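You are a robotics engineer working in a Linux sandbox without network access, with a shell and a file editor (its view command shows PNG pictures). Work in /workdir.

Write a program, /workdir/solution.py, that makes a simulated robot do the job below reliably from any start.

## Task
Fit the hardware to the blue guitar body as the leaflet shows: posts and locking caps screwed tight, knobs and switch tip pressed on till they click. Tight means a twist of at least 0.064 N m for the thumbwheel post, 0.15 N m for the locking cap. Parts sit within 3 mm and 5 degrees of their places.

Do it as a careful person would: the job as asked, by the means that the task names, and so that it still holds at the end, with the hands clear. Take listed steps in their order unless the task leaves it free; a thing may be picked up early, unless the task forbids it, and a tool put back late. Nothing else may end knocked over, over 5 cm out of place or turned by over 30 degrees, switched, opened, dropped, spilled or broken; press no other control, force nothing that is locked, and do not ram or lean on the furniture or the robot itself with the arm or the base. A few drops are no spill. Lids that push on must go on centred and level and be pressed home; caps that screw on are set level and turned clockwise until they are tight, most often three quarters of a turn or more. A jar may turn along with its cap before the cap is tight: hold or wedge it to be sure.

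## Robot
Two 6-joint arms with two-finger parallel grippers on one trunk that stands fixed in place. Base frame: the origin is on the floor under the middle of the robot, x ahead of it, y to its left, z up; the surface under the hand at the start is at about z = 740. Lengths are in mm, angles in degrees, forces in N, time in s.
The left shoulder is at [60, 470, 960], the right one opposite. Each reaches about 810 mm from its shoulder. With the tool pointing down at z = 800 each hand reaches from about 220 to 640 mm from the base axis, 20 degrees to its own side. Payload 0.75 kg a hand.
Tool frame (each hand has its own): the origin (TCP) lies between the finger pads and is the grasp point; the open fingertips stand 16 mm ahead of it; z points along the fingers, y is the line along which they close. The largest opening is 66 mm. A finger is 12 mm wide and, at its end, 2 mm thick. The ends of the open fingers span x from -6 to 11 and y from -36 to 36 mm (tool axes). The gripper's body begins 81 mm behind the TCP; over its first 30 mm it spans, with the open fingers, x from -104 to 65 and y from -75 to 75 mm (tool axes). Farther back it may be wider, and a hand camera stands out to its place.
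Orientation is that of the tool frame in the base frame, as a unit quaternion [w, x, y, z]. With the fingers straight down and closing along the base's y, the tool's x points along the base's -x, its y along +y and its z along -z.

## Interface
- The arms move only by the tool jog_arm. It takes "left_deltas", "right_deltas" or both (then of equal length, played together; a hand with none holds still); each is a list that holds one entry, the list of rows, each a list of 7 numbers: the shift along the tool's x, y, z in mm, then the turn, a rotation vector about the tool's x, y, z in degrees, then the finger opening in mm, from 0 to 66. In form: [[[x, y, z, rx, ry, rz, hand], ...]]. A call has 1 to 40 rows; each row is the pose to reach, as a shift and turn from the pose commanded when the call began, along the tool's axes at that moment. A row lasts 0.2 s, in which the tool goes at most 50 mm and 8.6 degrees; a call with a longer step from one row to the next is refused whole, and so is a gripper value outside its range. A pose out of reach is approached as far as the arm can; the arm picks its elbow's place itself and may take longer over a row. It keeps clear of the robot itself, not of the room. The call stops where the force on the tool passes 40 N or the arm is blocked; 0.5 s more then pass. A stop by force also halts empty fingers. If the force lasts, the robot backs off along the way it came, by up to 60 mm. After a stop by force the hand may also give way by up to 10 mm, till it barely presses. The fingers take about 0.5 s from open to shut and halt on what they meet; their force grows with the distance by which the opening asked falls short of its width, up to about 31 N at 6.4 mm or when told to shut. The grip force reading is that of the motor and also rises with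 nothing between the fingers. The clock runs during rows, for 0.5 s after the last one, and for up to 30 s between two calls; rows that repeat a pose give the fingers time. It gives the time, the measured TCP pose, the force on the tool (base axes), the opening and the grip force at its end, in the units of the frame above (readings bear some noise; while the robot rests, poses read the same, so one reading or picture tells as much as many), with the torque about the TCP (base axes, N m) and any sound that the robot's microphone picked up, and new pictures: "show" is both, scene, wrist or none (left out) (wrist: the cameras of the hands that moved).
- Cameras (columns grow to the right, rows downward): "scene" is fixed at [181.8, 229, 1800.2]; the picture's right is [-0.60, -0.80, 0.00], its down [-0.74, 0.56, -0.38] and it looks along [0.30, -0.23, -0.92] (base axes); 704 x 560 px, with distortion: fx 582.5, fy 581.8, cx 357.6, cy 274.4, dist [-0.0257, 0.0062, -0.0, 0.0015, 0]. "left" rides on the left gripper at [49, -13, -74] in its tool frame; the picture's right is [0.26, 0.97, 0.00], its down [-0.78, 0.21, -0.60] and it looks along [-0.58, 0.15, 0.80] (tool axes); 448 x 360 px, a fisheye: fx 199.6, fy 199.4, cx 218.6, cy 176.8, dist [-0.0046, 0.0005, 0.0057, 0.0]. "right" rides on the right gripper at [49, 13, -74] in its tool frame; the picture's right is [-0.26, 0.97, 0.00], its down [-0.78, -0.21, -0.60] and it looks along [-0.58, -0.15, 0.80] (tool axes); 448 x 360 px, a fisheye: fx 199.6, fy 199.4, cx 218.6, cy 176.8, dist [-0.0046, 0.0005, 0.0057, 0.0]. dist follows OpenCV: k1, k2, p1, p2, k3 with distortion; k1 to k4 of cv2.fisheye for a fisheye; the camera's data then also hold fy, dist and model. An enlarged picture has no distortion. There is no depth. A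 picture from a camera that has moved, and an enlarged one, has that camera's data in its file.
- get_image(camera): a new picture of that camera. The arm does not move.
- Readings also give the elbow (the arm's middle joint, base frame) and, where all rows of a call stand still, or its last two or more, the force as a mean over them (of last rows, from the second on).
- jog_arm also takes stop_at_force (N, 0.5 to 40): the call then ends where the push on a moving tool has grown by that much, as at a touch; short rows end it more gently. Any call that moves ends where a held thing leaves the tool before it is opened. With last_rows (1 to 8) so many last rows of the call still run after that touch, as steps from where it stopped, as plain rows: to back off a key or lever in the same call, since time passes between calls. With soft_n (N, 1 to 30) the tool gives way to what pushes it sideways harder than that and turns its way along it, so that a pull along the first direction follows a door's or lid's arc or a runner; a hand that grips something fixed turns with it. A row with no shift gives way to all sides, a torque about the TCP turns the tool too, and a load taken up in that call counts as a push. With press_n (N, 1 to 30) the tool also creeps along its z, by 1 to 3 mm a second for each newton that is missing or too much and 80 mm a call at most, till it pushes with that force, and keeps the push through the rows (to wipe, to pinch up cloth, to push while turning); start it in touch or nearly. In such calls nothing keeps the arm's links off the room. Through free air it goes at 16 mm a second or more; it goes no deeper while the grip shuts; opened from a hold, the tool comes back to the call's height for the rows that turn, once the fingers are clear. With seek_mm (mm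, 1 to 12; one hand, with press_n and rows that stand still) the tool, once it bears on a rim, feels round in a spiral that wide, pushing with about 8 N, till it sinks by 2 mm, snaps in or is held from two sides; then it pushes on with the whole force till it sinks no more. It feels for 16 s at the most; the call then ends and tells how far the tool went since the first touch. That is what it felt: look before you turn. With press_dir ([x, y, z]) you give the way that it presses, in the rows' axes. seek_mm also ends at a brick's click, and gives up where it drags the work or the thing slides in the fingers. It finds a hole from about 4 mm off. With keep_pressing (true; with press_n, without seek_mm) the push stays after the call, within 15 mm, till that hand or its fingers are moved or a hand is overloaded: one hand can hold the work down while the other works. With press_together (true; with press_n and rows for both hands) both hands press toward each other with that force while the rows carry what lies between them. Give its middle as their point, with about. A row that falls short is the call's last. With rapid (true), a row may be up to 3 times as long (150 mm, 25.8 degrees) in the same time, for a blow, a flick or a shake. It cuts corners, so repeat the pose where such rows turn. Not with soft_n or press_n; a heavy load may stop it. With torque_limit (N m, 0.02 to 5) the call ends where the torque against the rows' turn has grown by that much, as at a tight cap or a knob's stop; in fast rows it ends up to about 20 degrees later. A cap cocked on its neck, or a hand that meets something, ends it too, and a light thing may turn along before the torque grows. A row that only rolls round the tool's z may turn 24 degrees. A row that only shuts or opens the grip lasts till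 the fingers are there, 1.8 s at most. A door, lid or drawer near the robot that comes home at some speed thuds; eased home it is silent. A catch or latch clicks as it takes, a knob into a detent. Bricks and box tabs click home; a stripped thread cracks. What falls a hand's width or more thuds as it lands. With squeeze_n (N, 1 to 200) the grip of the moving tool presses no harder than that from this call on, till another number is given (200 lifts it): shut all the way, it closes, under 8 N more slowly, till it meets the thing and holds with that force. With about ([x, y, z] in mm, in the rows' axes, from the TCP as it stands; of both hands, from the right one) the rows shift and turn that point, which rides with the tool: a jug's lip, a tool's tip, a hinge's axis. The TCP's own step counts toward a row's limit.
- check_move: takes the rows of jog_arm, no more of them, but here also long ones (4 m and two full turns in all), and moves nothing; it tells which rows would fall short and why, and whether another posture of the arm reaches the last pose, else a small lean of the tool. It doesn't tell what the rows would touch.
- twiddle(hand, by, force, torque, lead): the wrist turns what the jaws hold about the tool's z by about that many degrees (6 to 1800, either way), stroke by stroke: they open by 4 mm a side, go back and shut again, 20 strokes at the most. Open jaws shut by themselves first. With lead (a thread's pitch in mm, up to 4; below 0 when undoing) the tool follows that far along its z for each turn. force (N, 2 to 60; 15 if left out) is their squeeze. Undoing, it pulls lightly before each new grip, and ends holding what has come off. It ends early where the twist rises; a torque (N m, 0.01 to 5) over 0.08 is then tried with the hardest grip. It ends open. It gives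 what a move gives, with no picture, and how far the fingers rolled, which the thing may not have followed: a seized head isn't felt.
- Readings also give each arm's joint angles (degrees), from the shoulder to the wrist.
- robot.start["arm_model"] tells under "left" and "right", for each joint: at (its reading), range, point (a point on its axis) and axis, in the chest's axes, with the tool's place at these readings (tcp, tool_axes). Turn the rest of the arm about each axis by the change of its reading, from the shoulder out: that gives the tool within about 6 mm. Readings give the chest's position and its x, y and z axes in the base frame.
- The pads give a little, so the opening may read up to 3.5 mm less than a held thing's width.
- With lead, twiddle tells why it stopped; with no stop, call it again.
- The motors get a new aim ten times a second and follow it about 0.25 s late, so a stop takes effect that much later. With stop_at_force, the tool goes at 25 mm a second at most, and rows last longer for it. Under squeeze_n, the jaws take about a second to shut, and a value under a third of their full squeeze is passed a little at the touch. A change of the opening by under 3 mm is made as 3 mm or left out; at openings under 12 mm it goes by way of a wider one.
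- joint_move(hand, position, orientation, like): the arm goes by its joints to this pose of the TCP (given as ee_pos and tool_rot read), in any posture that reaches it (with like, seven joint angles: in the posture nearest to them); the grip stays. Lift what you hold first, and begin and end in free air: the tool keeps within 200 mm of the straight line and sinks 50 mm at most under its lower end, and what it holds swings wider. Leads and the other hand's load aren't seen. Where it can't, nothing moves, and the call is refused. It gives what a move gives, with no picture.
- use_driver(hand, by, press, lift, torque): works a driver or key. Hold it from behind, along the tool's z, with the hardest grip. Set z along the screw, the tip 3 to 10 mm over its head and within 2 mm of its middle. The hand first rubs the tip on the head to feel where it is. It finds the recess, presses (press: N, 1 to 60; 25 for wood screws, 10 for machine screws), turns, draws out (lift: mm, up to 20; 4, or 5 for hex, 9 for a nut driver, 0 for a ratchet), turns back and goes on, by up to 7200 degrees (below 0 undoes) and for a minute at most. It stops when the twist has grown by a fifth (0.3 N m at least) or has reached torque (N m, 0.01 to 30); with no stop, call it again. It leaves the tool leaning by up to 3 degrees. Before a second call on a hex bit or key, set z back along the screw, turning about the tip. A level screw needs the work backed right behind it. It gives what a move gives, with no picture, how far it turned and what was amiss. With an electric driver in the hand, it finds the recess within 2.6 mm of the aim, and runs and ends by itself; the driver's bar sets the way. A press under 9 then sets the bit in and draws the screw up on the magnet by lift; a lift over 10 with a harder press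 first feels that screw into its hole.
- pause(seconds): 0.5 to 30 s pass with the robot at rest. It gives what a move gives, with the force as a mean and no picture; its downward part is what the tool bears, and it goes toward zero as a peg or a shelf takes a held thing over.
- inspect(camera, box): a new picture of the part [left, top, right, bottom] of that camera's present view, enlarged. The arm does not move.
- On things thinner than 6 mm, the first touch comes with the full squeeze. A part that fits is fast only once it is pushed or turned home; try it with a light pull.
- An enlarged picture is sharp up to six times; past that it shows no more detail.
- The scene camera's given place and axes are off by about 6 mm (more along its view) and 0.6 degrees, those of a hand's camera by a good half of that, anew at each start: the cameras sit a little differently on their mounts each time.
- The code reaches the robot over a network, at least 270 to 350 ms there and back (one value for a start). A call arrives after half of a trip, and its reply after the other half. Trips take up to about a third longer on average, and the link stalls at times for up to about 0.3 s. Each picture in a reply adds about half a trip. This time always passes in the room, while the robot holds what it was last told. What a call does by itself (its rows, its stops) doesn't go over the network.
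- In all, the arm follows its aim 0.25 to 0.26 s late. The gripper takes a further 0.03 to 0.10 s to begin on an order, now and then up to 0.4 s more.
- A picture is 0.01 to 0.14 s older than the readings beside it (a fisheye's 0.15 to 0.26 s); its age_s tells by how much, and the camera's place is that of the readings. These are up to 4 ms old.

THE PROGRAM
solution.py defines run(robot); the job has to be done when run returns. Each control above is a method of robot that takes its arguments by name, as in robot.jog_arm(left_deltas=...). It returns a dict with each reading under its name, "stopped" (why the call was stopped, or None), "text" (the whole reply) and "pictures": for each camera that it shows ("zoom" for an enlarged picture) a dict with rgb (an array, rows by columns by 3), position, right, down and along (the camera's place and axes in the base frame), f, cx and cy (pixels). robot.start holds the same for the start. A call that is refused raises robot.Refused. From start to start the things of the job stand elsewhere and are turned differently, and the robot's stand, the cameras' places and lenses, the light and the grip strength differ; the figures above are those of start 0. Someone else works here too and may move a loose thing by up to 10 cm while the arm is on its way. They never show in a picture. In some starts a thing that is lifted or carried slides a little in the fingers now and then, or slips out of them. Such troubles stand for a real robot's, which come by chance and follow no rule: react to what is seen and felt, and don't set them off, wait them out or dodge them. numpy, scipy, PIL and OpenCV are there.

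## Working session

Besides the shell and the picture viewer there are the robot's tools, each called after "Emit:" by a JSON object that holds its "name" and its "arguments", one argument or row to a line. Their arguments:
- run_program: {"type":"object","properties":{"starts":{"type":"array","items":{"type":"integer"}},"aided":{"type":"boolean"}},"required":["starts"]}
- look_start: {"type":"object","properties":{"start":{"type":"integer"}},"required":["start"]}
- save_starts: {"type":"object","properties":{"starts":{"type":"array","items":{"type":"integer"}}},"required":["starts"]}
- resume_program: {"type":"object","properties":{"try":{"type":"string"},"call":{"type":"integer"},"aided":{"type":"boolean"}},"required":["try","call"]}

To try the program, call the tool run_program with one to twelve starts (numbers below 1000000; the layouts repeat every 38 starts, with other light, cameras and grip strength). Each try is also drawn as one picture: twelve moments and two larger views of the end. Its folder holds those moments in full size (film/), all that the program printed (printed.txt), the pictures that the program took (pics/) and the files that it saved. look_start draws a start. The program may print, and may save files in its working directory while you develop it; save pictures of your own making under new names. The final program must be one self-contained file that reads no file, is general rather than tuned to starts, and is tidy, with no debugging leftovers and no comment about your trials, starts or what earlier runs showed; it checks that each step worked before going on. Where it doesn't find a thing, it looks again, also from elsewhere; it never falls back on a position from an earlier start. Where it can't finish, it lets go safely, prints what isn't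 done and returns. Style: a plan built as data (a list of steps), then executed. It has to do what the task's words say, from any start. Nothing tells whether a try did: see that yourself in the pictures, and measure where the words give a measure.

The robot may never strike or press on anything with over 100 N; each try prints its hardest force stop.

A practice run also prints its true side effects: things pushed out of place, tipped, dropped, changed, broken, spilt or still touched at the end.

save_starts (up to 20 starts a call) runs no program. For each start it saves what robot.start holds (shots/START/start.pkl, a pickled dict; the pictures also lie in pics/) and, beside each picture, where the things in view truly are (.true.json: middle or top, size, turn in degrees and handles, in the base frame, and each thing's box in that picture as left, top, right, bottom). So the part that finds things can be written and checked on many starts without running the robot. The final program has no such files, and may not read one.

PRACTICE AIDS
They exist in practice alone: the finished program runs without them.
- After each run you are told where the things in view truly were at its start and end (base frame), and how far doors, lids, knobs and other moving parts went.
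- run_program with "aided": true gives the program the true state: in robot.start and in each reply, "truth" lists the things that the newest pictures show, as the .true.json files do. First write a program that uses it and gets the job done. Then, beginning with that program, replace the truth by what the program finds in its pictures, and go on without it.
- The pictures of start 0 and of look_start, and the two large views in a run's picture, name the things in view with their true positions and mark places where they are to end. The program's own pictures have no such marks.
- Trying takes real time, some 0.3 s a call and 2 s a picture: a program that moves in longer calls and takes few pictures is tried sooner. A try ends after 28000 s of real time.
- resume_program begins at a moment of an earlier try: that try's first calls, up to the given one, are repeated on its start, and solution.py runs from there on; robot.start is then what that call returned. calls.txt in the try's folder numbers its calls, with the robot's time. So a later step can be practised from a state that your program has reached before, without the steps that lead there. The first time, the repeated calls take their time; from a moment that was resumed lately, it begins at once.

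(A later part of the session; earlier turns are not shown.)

```bash
cd /workdir && cat s/a_geometry.py s/b_shapes.py s/c_catalogue.py; cat exp/x5.py exp/rec.py
```

```text
"""Fits the hardware to the guitar body.

All poses are 4 x 4 matrices in the guitar's frame: the origin is the middle of the
bridge pickup's cavity on the body's top, z points up and the neck lies toward -y.
Lengths are in mm, angles in degrees.
"""
import contextlib
import functools
import itertools
from collections import namedtuple

import cv2
import numpy as np
from scipy.optimize import least_squares
from scipy.spatial import ConvexHull
from scipy.spatial.transform import Rotation


class Trouble(Exception):
    """A step did not work out."""


# ------------------------------------------------------------------ geometry

X, Y, Z = np.eye(3)
norm = np.linalg.norm


def unit(v):
    return np.asarray(v, float) / (norm(v, axis=-1, keepdims=True) + 1e-12)


def turn(vector):
    """The rotation matrix of a rotation vector."""
    return cv2.Rodrigues(np.radians(np.asarray(vector, float)))[0]


def turn_of(matrix):
    """The rotation vector of a rotation or pose matrix."""
    return Rotation.from_matrix(matrix[:3, :3]).as_rotvec(degrees=True)


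def pose(place=(0, 0, 0), rotation=np.eye(3)):
    matrix = np.eye(4)
    matrix[:3, :3], matrix[:3, 3] = rotation, place
    return matrix


def inverse(matrix):
    return pose(-matrix[:3, :3].T @ matrix[:3, 3], matrix[:3, :3].T)


def apply(matrix, points):
    return np.asarray(points, float) @ matrix[:3, :3].T + matrix[:3, 3]


def moved(matrix, change):
    """A pose shifted by change[:3] and turned about its own origin by change[3:]."""
    return pose(matrix[:3, 3] + change[:3], turn(change[3:]) @ matrix[:3, :3])


def moved_about(matrix, point, change):
    """A pose turned about a point by change[3:], and shifted by change[:3]."""
    return moved(pose(point), change) @ pose(-point) @ matrix


def change_to(goal, matrix):
    """The change that moves a pose to the goal."""
    return np.r_[goal[:3, 3] - matrix[:3, 3], turn_of(goal[:3, :3] @ matrix[:3, :3].T)]


def raised(matrix, height):
    return pose(Z * height) @ matrix


def spread_about(pivot, place, deviations):
    """The covariance of a pose that may shift along, and turn about, the axes of a pivot."""
    lever = np.kron(np.eye(2), pivot[:3, :3])
    lever[:3, 3:] = np.radians(np.cross(pivot[:3, :3].T, place[:3, 3] - pivot[:3, 3])).T
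    return lever @ np.diag(np.square(deviations)) @ lever.T


def ball(point, radius):
    return point + radius * np.vstack([np.eye(3), -np.eye(3)])


def ramp(values, start, end):
    return np.clip((values - start) / (end - start), 0, 1)


def angle_between(a, b):
    return np.degrees(np.arccos(np.clip(unit(a) @ unit(b), -1, 1)))


def bearing(vector):
    return np.degrees(np.arctan2(vector[1], vector[0]))


# -------------------------------------------------------------------- shapes

def circle(radius, z, at=(0, 0), sides=32):
    angles = np.arange(sides) * 2 * np.pi / sides
    return np.c_[at[0] + radius * np.cos(angles), at[1] + radius * np.sin(angles), np.full(sides, float(z))]


def oblong(half_x, half_y, z, at=(0, 0), radius=0.0):
    """The outline of a level rectangle with rounded corners."""
    arc = np.radians(np.linspace(0, 90, 6 if radius else 1))
    points = [(sx * (half_x - radius) + radius * np.cos(a + k * np.pi / 2),
               sy * (half_y - radius) + radius * np.sin(a + k * np.pi / 2))
              for k, (sx, sy) in enumerate(((1, 1), (-1, 1), (-1, -1), (1, -1))) for a in arc]
    return np.c_[np.add(points, at), np.full(len(points), float(z))]


def lathe(*profile, at=(0, 0), sides=32):
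    """A round solid, from pairs of radius and height."""
    return np.vstack([circle(radius, z, at, sides) for radius, z in profile])


def block(half_x, half_y, bottom, top, at=(0, 0), radius=0.0):
    return np.vstack([oblong(half_x, half_y, z, at, radius) for z in (bottom, top)])


class Shape:
    """Convex solids, and closed outlines that face the way their points wind."""

    def __init__(self, solids, outlines=(), spacing=1.0):
        self.solids, self.outlines, self.planes, edges = [], outlines, [], []
        for points in solids:
            hull = ConvexHull(points)
            self.solids.append(points[hull.vertices])
            self.planes.append(np.unique(hull.equations.round(5) + 0.0, axis=0))
            normals = hull.equations[:, :3]
            for face, (corners, neighbours) in enumerate(zip(hull.simplices, hull.neighbors)):
                edges += [(*points[np.delete(corners, k)], normals[face], normals[other])
                          for k, other in enumerate(neighbours)
                          if other > face and normals[face] @ normals[other] < 0.99999]
        for points in outlines:
            following = np.roll(points, -1, axis=0)
            facing = unit(np.cross(points, following).sum(axis=0))
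            edges += [(a, b, facing, facing) for a, b in zip(points, following)]
        samples = []
        for a, b, left, right in edges:
            count = int(norm(b - a) / spacing + 0.999)
            samples += [(a + (b - a) * (k + 0.5) / count, (b - a) / count, left, right) for k in range(count)]
        self.points, self.steps, self.left, self.right = np.array(samples).transpose(1, 0, 2)
        self.sharp = (self.left * self.right).sum(axis=1) < np.cos(np.radians(35))
        self.sharp |= (self.left == self.right).all(axis=1)
        self.radius = norm(self.points, axis=1).max()

    def contains(self, points, margin=0.0):
        """Which of the points lie in the solids, grown by the margin."""
        return np.any([(points @ planes[:, :3].T + planes[:, 3] < margin).all(axis=1) for planes in self.planes], axis=0)

    def hides(self, points, eye, margin=-0.15):
        """Which of the points the solids, grown by the margin, hide from the eye."""
        hidden = np.zeros(len(points), bool)
        for planes in self.planes:
            outside = points @ planes[:, :3].T + planes[:, 3] - margin
            rate = (eye - points) @ planes[:, :3].T
            crossing = -outside / np.where(abs(rate) < 1e-9, 1e-9, rate)
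            enter = np.where(rate < 0, crossing, 0).max(axis=1)
            leave = np.where(rate >= 0, crossing, 1).min(axis=1)
            hidden |= np.maximum(enter, 0) < np.minimum(leave, 1)
        return hidden

    def cast(self, eye, rays):
        """For each ray from the eye, the solid that it meets first (-1 for none) and the normal there."""
        nearest, solids, normals = np.full(len(rays), np.inf), np.full(len(rays), -1), np.zeros_like(rays)
        for number, planes in enumerate(self.planes):
            rate = planes[:, :3] @ rays.T + 1e-12
            crossing = -(planes[:, :3] @ eye + planes[:, 3])[:, None] / rate
            entries, leave = np.where(rate < 0, crossing, 0), np.where(rate < 0, np.inf, crossing).min(axis=0)
            hit = np.flatnonzero(entries.max(axis=0) < np.minimum(leave, nearest))
            nearest[hit], solids[hit] = entries[:, hit].max(axis=0), number
            normals[hit] = planes[entries[:, hit].argmax(axis=0), :3]
        return solids, normals

    def visible_edges(self, eye):
        """The edge samples seen from the eye, and whether each lies on a silhouette."""
        sight = eye - self.points
        left, right = (sight * self.left).sum(axis=1) > 0, (sight * self.right).sum(axis=1) > 0
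        seen = np.flatnonzero((left != right) | (self.sharp & left & right))
        if len(self.planes) > 1 or self.sharp.all():
            seen = seen[~self.hides(self.points[seen], eye)]
        return seen, (left != right)[seen]



def joined(*groups, spacing=1.0):
    """One shape made of copies of others. Each group is a shape, a height and its places."""
    copies = [(shape, (*at, z)) for shape, z, places in groups for at in places]
    return Shape([solid + shift for shape, shift in copies for solid in shape.solids],
                 [outline + shift for shape, shift in copies for outline in shape.outlines], spacing)


# ----------------------------------------------------------------- catalogue

OUTLINE = np.array([
    (98.7, 177.8), (89.1, 183.2), (74.9, 189.2), (63.2, 192.7), (50.5, 195.3), (39.2, 196.8), (22.7, 197.6),
    (6.3, 197.1), (-4.2, 196.2), (-26.3, 192.0), (-66.3, 180.8), (-97.8, 173.1), (-105.5, 170.5), (-113.7, 166.3),
    (-121.0, 160.9), (-127.0, 154.7), (-133.2, 145.9), (-138.6, 133.8), (-142.1, 121.3), (-144.7, 109.4),
    (-146.6, 90.9), (-146.0, 73.8), (-144.9, 65.8), (-142.0, 51.5), (-136.0, 33.6), (-126.9, 16.0), (-112.5, -3.2),
    (-105.5, -14.8), (-99.8, -27.6), (-96.3, -40.2), (-95.3, -47.5), (-94.9, -56.9), (-96.1, -69.3), (-99.5, -81.8),
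    (-108.5, -105.4), (-110.2, -113.8), (-111.6, -124.9), (-111.4, -137.4), (-109.4, -148.8), (-105.6, -157.3),
    (-100.6, -161.8), (-96.7, -163.1), (-91.1, -163.2), (-86.4, -162.0), (-81.3, -159.7), (-76.7, -156.2),
    (-72.5, -152.2), (-63.5, -138.5), (-59.0, -133.2), (-53.9, -130.4), (-48.6, -130.8), (-45.7, -132.5),
    (-41.6, -136.2), (-39.2, -139.7), (-36.8, -144.4), (-34.2, -155.7), (-33.8, -170.5), (-33.1, -177.7),
    (-31.1, -183.6), (-27.8, -189.7), (-26.7, -183.3), (-27.1, -129.0), (-26.2, -125.4), (-24.2, -124.4),
    (-21.5, -124.2), (24.0, -124.2), (26.5, -125.5), (27.6, -128.0), (27.5, -180.8), (27.2, -185.8), (30.4, -186.8),
    (32.0, -184.6), (34.4, -179.9), (36.5, -164.8), (37.6, -161.1), (40.5, -158.4), (43.9, -158.1), (47.1, -159.3),
    (50.4, -160.9), (55.5, -166.9), (57.4, -170.8), (59.9, -177.1), (64.2, -195.8), (67.6, -201.7), (72.0, -206.2),
    (75.6, -207.9), (79.2, -208.9), (84.0, -209.0), (89.4, -208.0), (93.8, -206.0), (96.9, -203.8), (99.9, -200.7),
    (103.4, -196.5), (108.3, -184.2), (111.7, -169.1), (113.5, -151.7), (113.6, -133.3), (112.2, -116.4),
    (109.1, -98.9), (105.7, -86.9), (99.5, -69.7), (97.0, -60.1), (95.6, -48.7), (95.9, -37.9), (99.3, -24.5),
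    (104.4, -12.7), (113.5, 2.2), (127.2, 20.8), (133.2, 32.2), (136.9, 41.0), (141.0, 53.4), (143.8, 65.3),
    (145.5, 77.7), (146.0, 92.3), (144.6, 106.5), (142.1, 118.7), (138.4, 130.7), (133.4, 142.4), (127.1, 152.7),
    (117.8, 163.4), (107.6, 172.0),])
MAT, TABLE, WALL = -44.0, -53.0, -630
CAVITIES = [(0, 0), (0, -88)]
BUSHINGS = [(43, 44), (-43, 44)]
STUDS = [(43, 92), (-43, 92)]
POTS = [(-92, 18), (-108, 72), (-92, 128)]
SWITCH = (78, -144)
POCKETS = (np.arange(6) - 2.5) * 10.5

BODY = Shape([], [np.c_[OUTLINE, np.zeros(len(OUTLINE))]] + [oblong(35.5, 19.5, 0, at) for at in CAVITIES], 4)
BODY_BLOCK = Shape([block(150, 200, MAT, -0.5)], spacing=100)
NECK_POCKET = block(28, 33, MAT, -16, (0, -157))
MAT_BOARD = block(169, 429, TABLE, MAT, (0, -4))
RACKS = [block(9, 84, MAT, -39.6, (-125, 321)), block(6, 40, MAT, -30, (-14.8, -283.6)),
         lathe((1.5, MAT), (1.5, -35.5), at=(-134.5, -257), sides=8)]
BUSHING = Shape([], [circle(6.5, 0.15), circle(2.7, 0.15)], 0.7)
STUD = Shape([lathe((7, 0), (7, 2)), lathe((2.8, 2), (2.8, 21.8), (2.2, 22.6))])
POT = Shape([lathe((2.9, 2.8), (2.9, 14.6), (2.2, 15.4))], spacing=0.7)
LEVER = Shape([lathe((16, 0), (16, 0.8)), lathe((6.9, 0.8), (6.9, 4.3)), lathe((1.7, 4.3), (1.7, 15))])
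CAVITY = Shape([], [oblong(35.5, 19.5, 0)], 2)
LANDMARKS = joined((BODY, 0, [(0, 0)]), (BUSHING, 0, BUSHINGS), (STUD, 0, STUDS), (POT, 0, POTS), (LEVER, 0, [SWITCH]),
                   spacing=3)


GOLD, LIGHT, DARK, CHROME, PART = range(5)      # colour classes; PART is any of them

# A way to pinch a part: the closing axis, the width, the faces' half length and heights,
# how far along that axis their middle lies, and how much it is to be avoided.
Grip = namedtuple('Grip', 'axis width half low high offset toll', defaults=[0, 0])


class Kind:
    """A sort of part. Its origin is the middle of its underside, and x runs along it.

    paint: its colour, or pairs of a colour and a coarse convex piece.
    rests: the turns from upright in which it may be set down; odd_rests: others in which it may be found.
    """

    def __init__(self, name, solids, paint, rests, grips, outlines=(), odd_rests=()):
        self.name, self.grips = name, [Grip(*grip) for grip in grips]
        self.colours, self.pieces = zip(*paint) if isinstance(paint, list) else ((paint,) * len(solids), solids)
        self.corners = np.vstack(self.pieces)
        self.middle = Z * self.corners[:, 2].max() / 2
        self.radius = norm(self.corners - self.middle, axis=1).max()
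        self.round, self.large = self.grips[0].half == 0, self.radius > 30
        self.shape = Shape(solids, outlines, max(self.radius / 20, 0.5))
        self.screen = Shape(self.pieces, spacing=100)
        self.steady_rests = [turn(rest) for rest in rests]
        self.rests = self.steady_rests + [turn(rest) for rest in odd_rests]

    def resting(self, rest, heading, at, level):
        """Its pose when it lies on a level with its middle over a point."""
        rotation = turn(Z * heading) @ rest
        return pose(np.r_[at[:2] - (rotation @ self.middle)[:2], level - (self.corners @ rotation[2]).min()], rotation)

    def headings(self, rest, step):
        """The headings, a step apart, at which it looks different."""
        standing = abs(rest[2, 2]) > 0.99
        return [0] if standing and self.round else np.arange(0, 180 if standing else 360, step)

    def turns(self):
        """Turns spread evenly over all the ways in which it may lie or lean."""
        rests = [turn(Y * tilt) @ turn(Z * side) for tilt in np.arange(0, 181, 22.5)
                 for sides in [1 if self.round else max(round(6 * np.sin(np.radians(tilt))) // 2 * 2, 1)]
                 for side in np.arange(sides) * 180 / sides]
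        return [turn(Z * heading) @ rest for rest in rests for heading in self.headings(rest, 10 if self.large else 20)]

    def resembles(self, other):
        return 0.5 < other.radius / self.radius < 2

    def shares_hue(self, other):
        return (GOLD in self.colours) == (GOLD in other.colours)

    def rivals(self):
        """The other kinds that may be taken for this one."""
        return [other for other in KINDS
                if other is not self and self.resembles(other) and set(self.colours) & set(other.colours)]


def pickup(name, colour):
    bobbins = [block(35, 9.45, 23.3, 26.1, (0, y), 9.44) for y in (9.45, -9.45)]
    poles = [circle(2.35, 26.9, ((k - 2.5) * 10.1, y), 12) for k in range(6) for y in (9.45, -9.45)]
    return Kind(name, [block(35, 19, 0, 2.5), block(34.3, 18.5, 2.5, 23.3, radius=7), *bobbins],
                [(DARK, block(34.2, 18.9, 0, 23.3, radius=7)), (colour, block(35, 18.9, 23.3, 26.1, radius=9.4))],
                [0 * Y], [(Y, 38, 25, 14, 26), (Z, 26.5, 12, -6, 6, 13.3, 3)], poles)


RING_BARS = [block(4.7, 23.5, 0, 7, (x, 0)) for x in (40.3, -40.3)] + [block(45, 2, 0, 7, (0, y)) for y in (21.5, -21.5)]
WHEEL = lathe((10.25, 9.8), (10.9, 10.8), (10.9, 14.9), (10.25, 15.9))
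STEMS = [lathe((1.73, 0), (2.37, 0.8), (2.37, 9.8), sides=20), lathe((2, 15.9), (2, 25.9), (1.13, 27.05), sides=20)]

BLACK_PICKUP, CREAM_PICKUP = pickup('black pickup', DARK), pickup('cream pickup', LIGHT)
RING = Kind('pickup ring', [block(45, 23.5, 0, 7, radius=3)], [(LIGHT, bar) for bar in RING_BARS],
            [0 * Y], [(Y, 47, 40, 0, 7), (X, 9.4, 15, 0, 7, 40.3, 1)], [oblong(35.6, 19.55, 7)])
POST = Kind('thumbwheel post', [WHEEL] + STEMS * 3,         # the stems count threefold: they tell its ends apart
            [(CHROME, lathe((radius, low), (radius, high), sides=sides))
             for radius, low, high, sides in ((2.3, 0, 9.8, 8), (11, 10.1, 15.6, 20), (2, 15.9, 27, 8))],
            [90 * Y, 47 * Y], [(Y, 22, 0, 10, 15.6), (Y, 4, 0, 19, 26, 0, 5), (Z, 6.1, 4, 5, 10.5, 12.85, 3)],
            odd_rests=[131 * Y])
BRIDGE = Kind('bridge', [block(51, 7.9, 0, 5.7, radius=6.9), block(34.5, 8, 5.7, 11.8, radius=1)], CHROME,
              [0 * Y], [(Y, 16, 33, 0, 12), (Z, 11.8, 8, -6, 6, 5.9, 3)],
              [oblong(4.25, 3.4, 11.8, (x, 0)) for x in POCKETS] + [circle(2.5, 5.7, (x, 0), 16) for x in (43, -43)])
SADDLE = Kind('saddle', [np.vstack([block(3.95, 3.2, 0, 11.3), oblong(3.85, 0.65, 13.9)])], GOLD,
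              [0 * Y, 90 * X, 90 * Y], [(Y, 6.4, 4, 3, 11.3), (X, 8, 3, 3, 12), (Z, 13.9, 1, -4, 4, 6.95, 3)])
TAILPIECE = Kind('tailpiece', [block(53, 8.8, 0, 12.8, radius=7.9)], CHROME,
                 [0 * Y], [(Y, 17.6, 42, 0, 12), (Z, 12.8, 8, -6, 6, 6.4, 3)],
                 [circle(3.9, 12.8, (x, 0), 16) for x in (43, -43)])
CAP = Kind('locking cap', [lathe((10.1, 0), (10.1, 10.6), (9, 11.9))], [(GOLD, lathe((10.1, 0), (10.1, 11.9), sides=20))],
           [0 * Y, 90 * Y], [(Y, 20, 0, 0, 10.5), (Z, 11.9, 6, -6, 6, 5.95, 3)],
           [circle(3.3, 0, sides=16)[::-1]], odd_rests=[180 * Y])
KNOB = Kind('knob', [lathe((12.4, 0), (11.9, 15.5), (10.5, 17))],
            [(DARK, lathe((12.4, 0), (11.7, 16.8), sides=20)), (CHROME, lathe((8.1, 16.8), (8.1, 17), sides=12))],
            [0 * Y, 88 * Y], [(Y, 24.4, 0, 0, 15), (Z, 17, 7, -7, 7, 8.5, 3)],
            [circle(8.1, 17.05), circle(4.2, 0, sides=16)[::-1]], odd_rests=[180 * Y])
TIP = Kind('switch tip', [lathe((4.1, 0), (5.05, 13.3), (4.1, 17.9))],
           [(GOLD, lathe((4.1, 0), (5.05, 13.3), (4.1, 17.9), sides=12))],
           [86 * Y, 0 * Y], [(Y, 10, 0, 5, 15), (Z, 17.9, 3, -3, 3, 8.95, 3)],
           [circle(2.75, 0, sides=16)[::-1]], odd_rests=[180 * Y])
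KINDS = [BLACK_PICKUP, CREAM_PICKUP, RING, POST, BRIDGE, SADDLE, TAILPIECE, CAP, KNOB, TIP]
LIMIT = 3400
NEEDS = {2: [0], 3: [1], 6: [4, 5], **{k: [6] for k in range(7, 13)}, 14: [13], 15: [13]}
_carry, _advance, FAILED = Fitter.carry_out, Fitter.advance, set()
def carry_out(self, step):
    k = next(i for i, p in enumerate(PLAN) if p is step); t = Rec.t
    if FAILED & set(NEEDS.get(k, [])): return FAILED.add(k)
    say('STEP', k, step.name, 'known', ''.join(sorted(p.kind.name.split()[-1][0] for p in self.bench.loose)))
    lenses = [h.lens for h in self.hands]
    for h in self.hands: h.lens.slope = h.lens.rgb = None; h.reply = {**h.reply, 'pictures': {}}
    checkpoint(self, k)
    try: _carry(self, step); say('DONE', k, '%.0f s' % (Rec.t - t))
    except Trouble as e: print('FAILED', k, e); FAILED.add(k); self.empty_hands(); self.bench.mate(None)
def advance(self, *a):
    if Rec.t > LIMIT: raise RuntimeError('late')
    return _advance(self, *a)
Fitter.carry_out, Fitter.advance, ATTEMPTS = carry_out, advance, 10
_run = run
def run(robot):
    robot = Rec(robot); t0 = time.process_time()
    try: _run(robot)
    except Exception: say(traceback.format_exc()); _print(traceback.format_exc()[-200:])
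    say('END cpu', time.process_time() - t0)
import pickle, time, os, sys, traceback
np.set_printoptions(precision=2, suppress=True, linewidth=200)
class Rec:
    n = 0; t = 0.0; truth = None
    def __init__(s, robot, first=0):
        s.robot = robot; s.start = robot.start; s.Refused = robot.Refused; Rec.n = first
        s.f = open('log.pkl', 'wb') if type(robot).__name__ != 'Replay' else None
        s.keep('start', {}, robot.start)
    def keep(s, name, k, r):
        Rec.t = r.get('time', Rec.t); Rec.truth = r.get('truth', Rec.truth)
        if s.f:
            r = dict(r); r['pictures'] = {c: {**p, 'rgb': None} for c, p in r.get('pictures', {}).items()}
            pickle.dump((Rec.n, name, k, r), s.f); s.f.flush()
    def __getattr__(s, name):
        def call(**k):
            r = getattr(s.robot, name)(**k); Rec.n += 1; s.keep(name, k, r)
            if r.get('stopped'): say('STOPPED', r['stopped'])
            for line in r.get('text', '').splitlines():
                if 'sound' in line or 'heard' in line or 'click' in line: say('SOUND', line)
            return r
        return call
def say(*a):
    with open('dev.txt', 'a') as f: print('[%d %.0f]' % (Rec.n, Rec.t), *a, file=f)
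def which(robot):
    for s in range(20):
        st = pickle.load(open(f'/workdir/shots/{s}/start.pkl', 'rb'))
        if np.allclose(st['pictures']['scene']['position'], robot.start['pictures']['scene']['position'], atol=.5): return s
class _P(pickle.Pickler):
    def persistent_id(s, o):
        if isinstance(o, Rec): return 'robot'
        if isinstance(o, (type, Kind, Shape)):
            for k, v in globals().items():
                if v is o: return k
def checkpoint(fitter, tag):
    with open(f'state_{Rec.n}_{tag}.pkl', 'wb') as f: _P(f).dump(fitter)
def restore(path, robot):
    class U(pickle.Unpickler):
        def persistent_load(s, k): return robot if k == 'robot' else globals()[k]
    return U(open(path, 'rb')).load()
def brief(p): return '%s %s t%.0f h%.0f sc%.2f' % (p.kind.name, middle_of(p).round(1), angle_between(p.pose[:3, 2], Z), bearing(p.pose[:3, 0 if abs(p.pose[2, 2]) > .9 else 2]), p.score)
def wrap(owner, name, after=None, before=None):
    space = owner if isinstance(owner, dict) else None
    f = space[name] if space else getattr(owner, name)
    def g(*a, **k):
        b = before(*a, **k) if before else None
        r = f(*a, **k)
        if after: after(r, b, *a, **k)
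        return r
    space.__setitem__(name, g) if space else setattr(owner, name, g)
G = globals(); LAST = {'fits': []}
wrap(G, 'fit', lambda r, b, *a, **k: (LAST.update(fit=r, views=a[0]), LAST['fits'].append(r), LAST['fits'].__delitem__(slice(1, -12))))
wrap(G, 'find_parts', lambda r, b, *a, **k: [say('  found', brief(p)) for p in r])
wrap(G, 'find_leaflet', lambda r, b, *a: say('leaflet', r[0][:2, 3], bearing(r[0][:, 0]).round(), round(r[1], 2)))
def lean(T): return '%.0f' % (angle_between(T[:3, 2], -Z) * np.sign(T[2, 0] * -1 + 1e-9))
wrap(G, 'plan', lambda r, b, p, *a: say('plan', brief(p), 'NONE') if r is None else say('plan', brief(p), 'w', r.width, r.hand.side, 'final' if r.final else 'via %s' % brief(p._replace(pose=r.target)), 'lean', lean(r.source @ r.grasp), lean(r.target @ r.grasp), 'tips', apply(r.grasp, PINCH), 'open', r.opening))
wrap(G, 'best_stroke', lambda r, b, *a: say('stroke', r[0].side, 5 * len(r[1]) - 5, 'lean', lean(r[1][0]), 'tips', apply(r[1][0], PINCH)))
wrap(Lookout, 'calibrate', lambda r, b, s, h: say('calibrated', h.side, len(r), h.model.errors, 'tint %.2f' % h.tint))
wrap(Lookout, 'look_again', lambda r, b, s, h, p: say('  again', brief(r[0]), middle_of(r[0]) - middle_of(p)))
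for _n in ('measure',):
    wrap(Hold, _n, lambda r, b, s, *a, n=_n: say(' ', n, *np.round(a, 1), change_to(s.seat, b), 'sc %.2f last %.2f' % (LAST['fits'][0].score, LAST['fits'][-1].score), 'y %.2f' % apply(s.seat, s.kind.middle)[1], 'w', s.hand.width), lambda s, *a: (LAST.update(fits=[]), s.seat)[1])
wrap(Fitter, 'sight_body', lambda r, b, s, h, st, *a: say('  body', change_to(r @ st.place(0), st.place(0)), 'sc %.2f seen %.0f' % (LAST['fits'][0].score, LAST['fits'][0].seen)), lambda *a: LAST.update(fits=[]))
wrap(Fitter, 'sight_mate', lambda r, b, s, h, st, sh, *a: say('  mate', change_to(r @ st.place(0), sh @ st.place(0)), 'sc %.2f seen %.0f' % (LAST['fit'].score, LAST['fit'].seen)))
wrap(Fitter, 'examine', lambda r, b, s, st: say('  examine', st.name, change_to(r.pose, st.place(0)), 'sc %.2f views %d' % (r.score, len(LAST['views'])), 'BEARS' if st.bears(r, st.seat) else 'PERCHED'))
wrap(Fitter, 'sight_place', lambda r, b, s, st: say('  sighted', s.out[0].side, 'slant %.0f bearing %.0f dist %.0f' % (angle_between(r.eye - st.place(st.seat)[:3, 3], Z), bearing(r.eye - st.place(0)[:3, 3]), norm(r.eye - st.place(st.seat)[:3, 3]))))
wrap(Twist, 'stroke', lambda r, b, s, most, **k: (setattr(s, 'last', k), say('  turn %.0f' % (s.turned - b[0]), 'STOP' if r else '', 'wary' if 'torque_limit' in k else '', 'MISS' * (s.misses > b[1]), 'of %.0f' % most, k.get('torque_limit', ''))), lambda s, *a, **k: (s.turned, s.misses))
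wrap(Twist, 'withdraw', None, lambda s, **k: (not k and s.last == {} and s.strokes < 60 and s.tools is not None and getattr(s, 'sense', 1)) and say('  CHECK', s.stroke(25, torque_limit=0.15 if s.squeeze > 100 else 0.1)))
wrap(Fitter, 'tighten', lambda r, b, s, *a: say('  twisted', r))
wrap(Fitter, 'reframe', lambda r, b, s, c: say('  REFRAME', change_to(c, np.eye(4))))
wrap(Lookout, 'study', lambda r, b, s, k, p, reach: say('  study', k.name, p, reach, '->', r and brief(r), LAST.pop('tri', '')))
wrap(G, 'triangulated', lambda r, b, g, v: LAST.setdefault('tri', []).append(r and '%s %.2f>%.2f' % (r.kind.name, g[0].score, r.score)))
wrap(Fitter, 'sinks_in', lambda r, b, s, hold, st, mouth: say('  sinks', r, change_to(hold.pose, mouth)))
wrap(Hand, 'settle', lambda r, b, h, T, point=PINCH, *a, **k: say('  settle', b[0], '->', apply(h.tool, point) - apply(T, point), change_to(h.tool, T)[3:], Rec.n - b[1], 'calls'), lambda h, T, point=PINCH, *a, **k: (apply(h.tool, point) - apply(T, point), Rec.n))
wrap(Hand, 'sink', lambda r, b, h, d, p: say('  sink %.1f' % d, b, '->', apply(h.tool, p), 'F', h.reply[h.side + '_ft_force']), lambda h, d, p: apply(h.tool, p))
wrap(Fitter, 'insert', lambda r, b, s, hold, st, mouth, sh: say('  inserted', change_to(hold.pose, sh @ mouth), 'z %.1f' % hold.height))
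wrap(Hand, 'push', lambda r, b, h, F, p, q: say('  push', F[-1], h.joints - q, apply(h.tool, p), 'F', h.reply.get(h.side + '_mean force'), h.clicked))
wrap(Hold, 'lower', lambda r, b, s, level: say('  lowered %.1f' % level, s.pose[:3, 3], 'F', s.hand.reply[s.hand.side + '_ft_force']))
wrap(Lookout, 'hunt', lambda r, b, s, k, *p: say('  hunted', k.name, len(s.bench.of_kind(k))))
wrap(G, 'best_press', lambda r, b, *a: say('press', r[0].side, 'lean', lean(r[1])))
def near(name): return [t[1:] for t in truths(name) if abs(t[1][1] + 50) < 190 and t[1][2] > 775]
_print = print
def print(*a, **k): _print(*a, **k); k or say('PRINT', *a)
def truths(name=None):
    return [(t['name'], t['centre'], t.get('tilt'), t.get('yaw')) for t in (Rec.truth or []) if name is None or name in t['name']]
def _name(o): return next((k for k, v in G.items() if v is o), None)
def _fit(r, b, views, shape, start, *a, **k):
    who = sys._getframe(2).f_code.co_name
    who = who if who != 'g' else sys._getframe(3).f_code.co_name
    if who not in ('refine', 'calibrate', 'borne_out', 'loose_guesses') and sys._getframe(3).f_code.co_name != 'borne_out' and not hasattr(G.get('ROBOT'), 'replay_only'):
        name = next((_name(k) + '.shape' for k in KINDS if k.shape is shape), None) or _name(shape) or next(('PLAN[%d].mate[0]' % i for i, s in enumerate(PLAN) if s.mate[0] is shape), '?')
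        with open('fits.pkl', 'ab') as f: pickle.dump((Rec.n, who, name, start, a, tuple(r)), f)
wrap(G, 'fit', _fit)
def _place(v, b, s, st):
    with open('places.pkl', 'ab') as f: pickle.dump((Rec.n, next(i for i, p in enumerate(PLAN) if p.name == st.name), v.camera), f)
wrap(Fitter, 'sight_place', _place)
def _view(v, b, h, picture, screens):
    with open('seen.pkl', 'ab') as f:
        pickle.dump((Rec.n, h.side, v.camera, v.tool, v.tint, h.width, h.opening, [(next((_name(k) + '.screen' for k in KINDS if k.screen is sh), None) or _name(sh), T, m) for sh, T, m in screens], len(v.rgb)), f)
wrap(Hand, 'view_of', _view)
```

```bash
cd /workdir && cat t21.py t22.py t17.py; sed -n 1,80p off.py; cat ed.py
```

```text
from off import *
import collections, multiprocessing as mp
def work(run):
    R=Run(run); F=collections.defaultdict(list); out=[]
    for f in R.F: F[f[0]].append(f)
    for n,fs in F.items():
        f=fs[0]
        if n not in R.S or n not in R.P or f[2]=='?': continue
        v=R.view(n); v.n=n
        if f[1] not in ('measure','match','sight_mate','<listcomp>'): continue
        if f[1]=='match' and n%3: continue
        r=fit([v],eval(f[2]),f[3],*f[4]); out.append((run,n,f[1],f[2],f[5],tuple(r),v.tool,v.eye))
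    return out
if __name__=='__main__':
    with mp.Pool(2) as P: O=sum(P.map(work,[d[5:] for d in sorted(glob.glob('runs/014_start*'))]),[])
    pickle.dump(O,open('t21.pkl','wb')); G=collections.defaultdict(list)
    for run,n,who,sh,a,b,tool,eye in O:
        d=change_to(b[0],a[0]); G[who,sh].append([a[1],b[1],a[3],b[3],*(tool[:3,:3].T@d[:3]),*(tool[:3,:3].T@d[3:])])
    for k,v in sorted(G.items()):
        v=np.array(v); print('%-36s'%' '.join(k),'%3d'%len(v),'sc',v[:,:2].mean(0),'p10',np.percentile(v[:,:2],10,axis=0),'seen',v[:,2:4].mean(0).round(),'d mean',v[:,4:].mean(0),'sd',v[:,4:].std(0))
from off import *
O=[o for o in pickle.load(open('t21.pkl','rb')) if o[3]==sys.argv[1]+'.shape' and o[2]=='measure']; K=eval(sys.argv[1])
O.sort(key=lambda o:-norm(change_to(o[5][0],o[4][0])[:3])); ims=[]; seen=set()
for run,n,who,sh,a,b,tool,eye in O:
    if (run,n//60) in seen: continue
    seen.add((run,n//60)); v=Run(run).view(n); k=750/len(v.rgb)
    im=cv2.resize((255*(v.rgb/255)**.55).astype(np.uint8),None,fx=k,fy=k,interpolation=cv2.INTER_CUBIC).copy()
    for T,c in ((a[0],(255,0,0)),(b[0],(0,255,0))):
        for u in v.edges_of(K.shape,T).pixels: cv2.circle(im,tuple(np.round((u+.5)*k-.5).astype(int)),1,c,-1)
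    im=im[190:560,190:560] if not K.large else cv2.resize(im,(370,370),interpolation=cv2.INTER_AREA)
    ims.append(label(im.copy(),'%s:%d %.2f %.2f %s'%(run[9:],n,a[1],b[1],change_to(b[0],a[0])[:3].round(1))))
    if len(ims)==12: break
save('a',tile(ims,4))
from off import *
from t14 import mate_shape
O=pickle.load(open('t14.pkl','rb')); ims=[]
for a in sys.argv[1:]:
    s,n=map(int,a.split(':')); o=min([o for o in O if o[0]=='mate' and o[1]==f'014_start{s}'],key=lambda o:abs(o[3]-n)); n=o[3]
    R=Run(o[1]); v=R.view(n); f=[f for f in R.F if f[0]==n][-1]; old=f[5][0]; new=pose(o[6]-o[5])@old
    v.screens=v.screens[:2]+[s for s in v.screens[2:] if s[0] is not SADDLE.screen]
    sh=mate_shape(o[2]-7); c=v.project(o[5]); k=3
    im=cv2.resize(v.rgb,None,fx=k,fy=k,interpolation=cv2.INTER_CUBIC).copy()
    px=np.mgrid[:448,:448][::-1].reshape(2,-1).T; P=v.on_level(px,18); scr=v.screens; v.screens=scr[:1]; m=v.shows(P).reshape(448,448).astype(np.uint8); v.screens=scr
    cs,_=cv2.findContours(cv2.resize(m,None,fx=k,fy=k,interpolation=0),cv2.RETR_LIST,cv2.CHAIN_APPROX_NONE); cv2.drawContours(im,cs,-1,(255,0,255),1)
    for u in v.edges_of(sh,old).pixels: cv2.circle(im,tuple(np.round((u+.5)*k-.5).astype(int)),1,(255,0,0),-1)
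    c=np.clip((c*k).astype(int),250,448*k-250); im=im[c[1]-250:c[1]+250,c[0]-250:c[0]+250]; ims.append(label(im.copy(),'%d:%d'%(s,n)))
save('a',tile(ims,3))
from d import *
exec(open('/workdir/exp/rec.py').read().split('def brief')[0].replace("np.set_printoptions","(lambda **k:0)"))
def brief(p): return '%s %s t%.0f h%.0f sc%.2f' % (p.kind.name, middle_of(p).round(1), angle_between(p.pose[:3, 2], Z), bearing(p.pose[:3, 0 if abs(p.pose[2, 2]) > .9 else 2]), p.score)
def load(path):
    class U(pickle.Unpickler):
        def persistent_load(s,k): return None if k=='robot' else globals()[k]
        def find_class(s,m,n): return globals()[n.split('.')[0]] if 'run_path' in m or m in('prog','__main__') else super().find_class(m,n)
    return U(open(path,'rb')).load()
def pics_of(run):
    C=[l.split() for l in open(f'/workdir/runs/{run}/calls.txt')]
    Z_=sorted(glob.glob(f'/workdir/runs/{run}/pics/*_zoom.png'),key=lambda f:int(f.split('/')[-1].split('_')[0]))
    return dict(zip([int(c[0]) for c in C if c[3]=='inspect'],Z_))
def pic(f): return {**json.load(open(f[:-3]+'json')),'rgb':np.array(Image.open(f).convert('RGB'))}
def stream(f):
    L=[]
    if os.path.exists(f):
        with open(f,'rb') as h:
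            while True:
                try: L.append(pickle.load(h))
                except EOFError: break
    return L
class Run:
    def __init__(s,run):
        s.run=run; s.P=pics_of(run); s.S={r[0]:r for r in stream(f'/workdir/runs/{run}/seen.pkl')}; s.F=stream(f'/workdir/runs/{run}/fits.pkl')
    def view(s,n,known=None):
        _,side,cam,tool,tint,w,o,scr,*size=s.S[n]; p=pic(s.P[n]); p=shrunk(p,size[0]/len(p['rgb'])) if size else p
        v=View(p,cam,[(old_gripper(w),tool,.5 if o<w else 2) if os.environ.get('OLD') else (gripper_shape(w+1.2),tool,float(os.environ.get('MARGIN',.4))) if o<w-2 else (gripper_shape(w),tool,1.5)]+[(eval(k),T,m) for k,T,m in scr if k],tint); v.tool=tool; v.n=n; v.side=side; v.run=s.run
        if known is not None: classify(v,known)
        return v
def small(im,n=300): return cv2.resize(np.clip(im,0,255).astype(np.uint8),(n,n),interpolation=cv2.INTER_AREA)
def cls(v): return v.classes*255*(.4+.6*v.free[...,None])+30*v.free[...,None]
def label(im,t): cv2.putText(im,t,(3,14),0,.42,(0,0,0),3); cv2.putText(im,t,(3,14),0,.42,(255,255,255),1); return im
def coarser(v,p,finest=float(os.environ.get('FINE',4))):
    w=View(shrunk({'rgb':v.rgb,'f':v.focal[0],'cx':v.centre[0],'cy':v.centre[1]},finest/scale_at(v,p)),v.camera,v.screens,v.tint); w.tool=v.tool; return w
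def cls(v): return np.dstack([v.classes[...,0],np.maximum(v.classes[...,1],.5*v.classes[...,3]),v.classes[...,2]])*255*(.4+.6*v.free[...,None])+30*v.free[...,None]
def old_gripper(opening):
    points = finger_points(opening).reshape(2, -1, 3)
    return Shape([*points, block(45, 90, -110, -75, (-10, 0))], spacing=50)
def sub(f,a,b):
    f='/workdir/s/'+f+'.py'; t=open(f).read(); assert t.count(a)==1,(f,a,t.count(a)); open(f,'w').write(t.replace(a,b))
def between(f,a,b,new):
    f='/workdir/s/'+f+'.py'; t=open(f).read(); assert t.count(a)==1,(f,a,t.count(a)); i=t.index(a); j=t.index(b,i+1) if b else len(t); open(f,'w').write(t[:i]+new+t[j:])
```

```bash
cd /workdir && cat t12.py t14.py pk.py hops.py; ls runs | tail -30
```

```text
from off import *
f=load('runs/014_start12/state_565_13.pkl')
f.bench.loose=[Found(p.kind,p.pose,p.score) for p in f.bench.loose]
f0=load('runs/014_start12/state_485_6.pkl')
print([brief(p) for p in f.bench.of_kind(BRIDGE)])
P=[pose((197,-301,-41),turn(Z*119)@turn(Y*-7))@pose(-BRIDGE.middle),pose((204,-302,-47),turn(Z*117))@pose(-BRIDGE.middle),pose((204,-302,-47),turn(Z*104))@pose(-BRIDGE.middle)]
f.bench.loose=[p for p in f.bench.loose if p.kind is not BRIDGE]
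ob=f.bench.obstacles(); g=grasps_of(BRIDGE)
for lim in (66,69):
  JOINT_RANGE[1,1]=lim
  for place in P:
    for sk in (SKEWS,list(itertools.product((0,15,-15,30,-30,42,-42),(0,8,-8,16,-16,24,-24)))):
        s=Station(BRIDGE,place,f.hands,g,skews=sk)
        idx=np.argwhere(np.isfinite(s.costs)); c0=s.costs.copy()
        s.check(ob); print(lim,'reach',len(idx),'checked',np.isfinite(s.costs).sum(),s.costs.min())
        tot=s.costs+g.costs
        for h,p,k in np.argwhere(np.isfinite(tot))[np.argsort(tot[np.isfinite(tot)])][:3]:
            T=s.places[p]@g.tools[k]; o=s.openings[p,k]
            loc=apply(inverse(place)@T,finger_points(o)); pen=[m for m in (0,-1,-2,-3) if BRIDGE.screen.contains(loc,m).any()]
            print('    ',h,sk[p%len(sk)],'lean',angle_between(T[:3,2],-Z).round(),'roll',np.degrees(np.arcsin(T[2,1])).round(),'w',g.widths[k],'tips',apply(g.tools[k],PINCH),'fing',ob.clearance(ob.near,T,finger_points(o)).round(1),'hous',ob.clearance(ob.wide,T,HOUSING).round(1),c0[h,p,k].round(1),s.costs[h,p,k].round(1),g.costs[k].round(1),'pen',pen,f.hands[h].model.joints(T))
from off import *
import re, multiprocessing as mp
def mate_shape(k):
    return joined((BRIDGE.shape,0,[(0,0)]),(SADDLE.shape,7.8,[(x,0) for x in POCKETS[::-1][:k]]),spacing=float(os.environ.get('SP',1.0)))
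def work(run):
    R=Run(run); L=[re.sub(r' +',' ',l.rstrip()).replace('[ ','[') for l in open(f'runs/{run}/dev.txt') if l[0]=='[']
    M={f[0]:f for f in R.F if f[1]=='sight_mate'}; out=[]; step=None; new=None; SH={}
    for i,l in enumerate(L):
        m=re.search(r'STEP (\d+)',l)
        if m: step=int(m[1])
        if not step or not 7<=step<=12: continue
        n=int(re.match(r'\[(\d+)',l)[1]); k=step-7; at=np.array([*PLAN[step].at,0]); local=np.array([at[0],0,11.8])
        if '] body' in l: new=None
        if '] mate' in l:
            f=M[n]; old=f[5][0] if f[5][3]>12 and f[5][1]>.3 else f[3]; v=R.view(n); held=v.screens[1]
            v.screens=v.screens[:2]+[s for s in v.screens[2:] if s[0] is not SADDLE.screen]
            start=f[3] if new is None else new
            sh=SH.setdefault(k,mate_shape(k))
            px=v.project(apply(start,sh.points[norm(sh.points[:,:2]-local[:2],axis=1)<float(os.environ.get('NEAR',26))])); c=(px.min(0)+px.max(0))/2; h=np.ptp(px,axis=0).max()/2*1.2
            shows=v.shows; v.shows=lambda p,b=3: shows(p,b)&(abs(v.project(p)-c)<h).all(1)
            r=fit([v],sh,start,[0.5,0.5,0.15,0.1,0.1,0.5],1.2*scale_at(v,start[:3,3]))
            new=r.pose if r.seen>12 and r.score>.3 else start
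            out.append(('mate',run,step,n,held[1][:3,3],apply(old,local),apply(new,local),f[5][1],f[5][3],r.score,r.seen))
        if '] sinks True' in l:
            p=np.array(re.search(r'-> \[(.*?)\]',[x for x in L[i-4:i] if '] sink ' in x][-1])[1].split(),float)
            out.append(('in',run,step,n,p,apply(old,local),apply(new,local)))
    return out
if __name__=='__main__':
    with mp.Pool(2) as P: O=sum(P.map(work,[d[5:] for d in sorted(glob.glob('runs/014_start*'))]),[])
    pickle.dump(O,open('t14.pkl','wb'))
    I=[o for o in O if o[0]=='in']
    for name,j in (('old',5),('new',6)):
        D=np.array([o[4]-o[j] for o in I]); print(name,'in: mean',D.mean(0),'sd',D.std(0),'mad',np.median(abs(D-np.median(D,0)),0)*1.48)
        F=np.array([o[4]-o[j] for o in O if o[0]=='mate' and o[4][2]<19.5 and abs(o[4][1]-44)<3]); print('  failed',len(F),'within',[(abs(F[:,:2]).max(1)<t).sum() for t in (.2,.3,.4,.6)],'mean',F.mean(0))
    for o in I:
        if abs(o[5]-o[6]).max()>.4: print(o[1:4],'old',(o[4]-o[5]),'new',(o[4]-o[6]))
    A=np.array([o[7:] for o in O if o[0]=='mate']); print(A.mean(0),np.percentile(A,5,axis=0))
import sys,re,glob,numpy as np
rows=[]
for d in sorted(glob.glob('runs/%s_start*'%sys.argv[1])):
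    L=[re.sub(r' +',' ',l.rstrip()).replace('[ ','[') for l in open(d+'/dev.txt')]
    for i,l in enumerate(L):
        if ' plan ' in l and 'NONE' not in l:
            for j in range(i+1,min(i+5,len(L))):
                if ' plan ' in L[j]: break
                m=re.search(r'settle \[(.*?)\] -> \[(.*?)\] \[(.*?)\] (\d) calls',L[j])
                if m:
                    a,b=(np.array(x.split(),float) for x in m.groups()[:2])
                    rows.append((d[5:],L[j].split(']')[0],l.split('plan ')[1].split(' [')[0],a,b,int(m[4]),L[j+1][:110]))
                    break
A=np.array([r[3] for r in rows]); print(len(rows),'lateral',np.percentile(np.linalg.norm(A[:,:2],axis=1),[50,75,90,95,99]).round(1),'z',np.percentile(A[:,2],[1,5,25,50,75,95,99]).round(1))
for r in rows:
    if np.linalg.norm(r[3][:2])>3 or r[3][2]>3.5 or np.linalg.norm(r[4])>2.5: print(*r)
import sys,re,glob,collections,numpy as np
H=collections.defaultdict(lambda:collections.defaultdict(list))
for d in sorted(glob.glob('runs/%s_start*'%sys.argv[1]),key=lambda d:int(d.split('start')[1])):
    s=d.split('start')[1]; n=0; kind=None; side=''; out=[]
    for l in open(d+'/dev.txt'):
        m=re.search(r'STEP (\d+) (.*?) at',l)
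        if m: kind=m[2].split()[-1]
        m=re.search(r' plan .* w (\S+) (left|right) final lean (\S+) (\S+)',l)
        if m: side=m[2][0]+m[4]+('x' if m[1]=='8.0' else ''); n=0
        if re.search(r'\]   mate',l): n+=1
        if 'inserted' in l or 'does not go in' in l:
            hops=n-(kind in('post','saddle','cap','tip')); H[kind][s].append('%d%s%s'%(hops,'' if 'inserted' in l else '!','(%s)'%side*(kind=='saddle' or hops>5)))
for k in H:
    print(k); print('   '+' | '.join('%s: %s'%(s,' '.join(v)) for s,v in H[k].items()))
012_start15
012_start17
012_start19
012_start3
012_start8
012_start9
013_start10
013_start11
013_start12
013_start16
013_start18
013_start2
013_start3
013_start4
013_start5
013_start6
013_start7
013_start8
014_start0
014_start1
014_start10
014_start12
014_start13
014_start14
014_start18
014_start4
014_start6
014_start7
014_start8
014_start9
```

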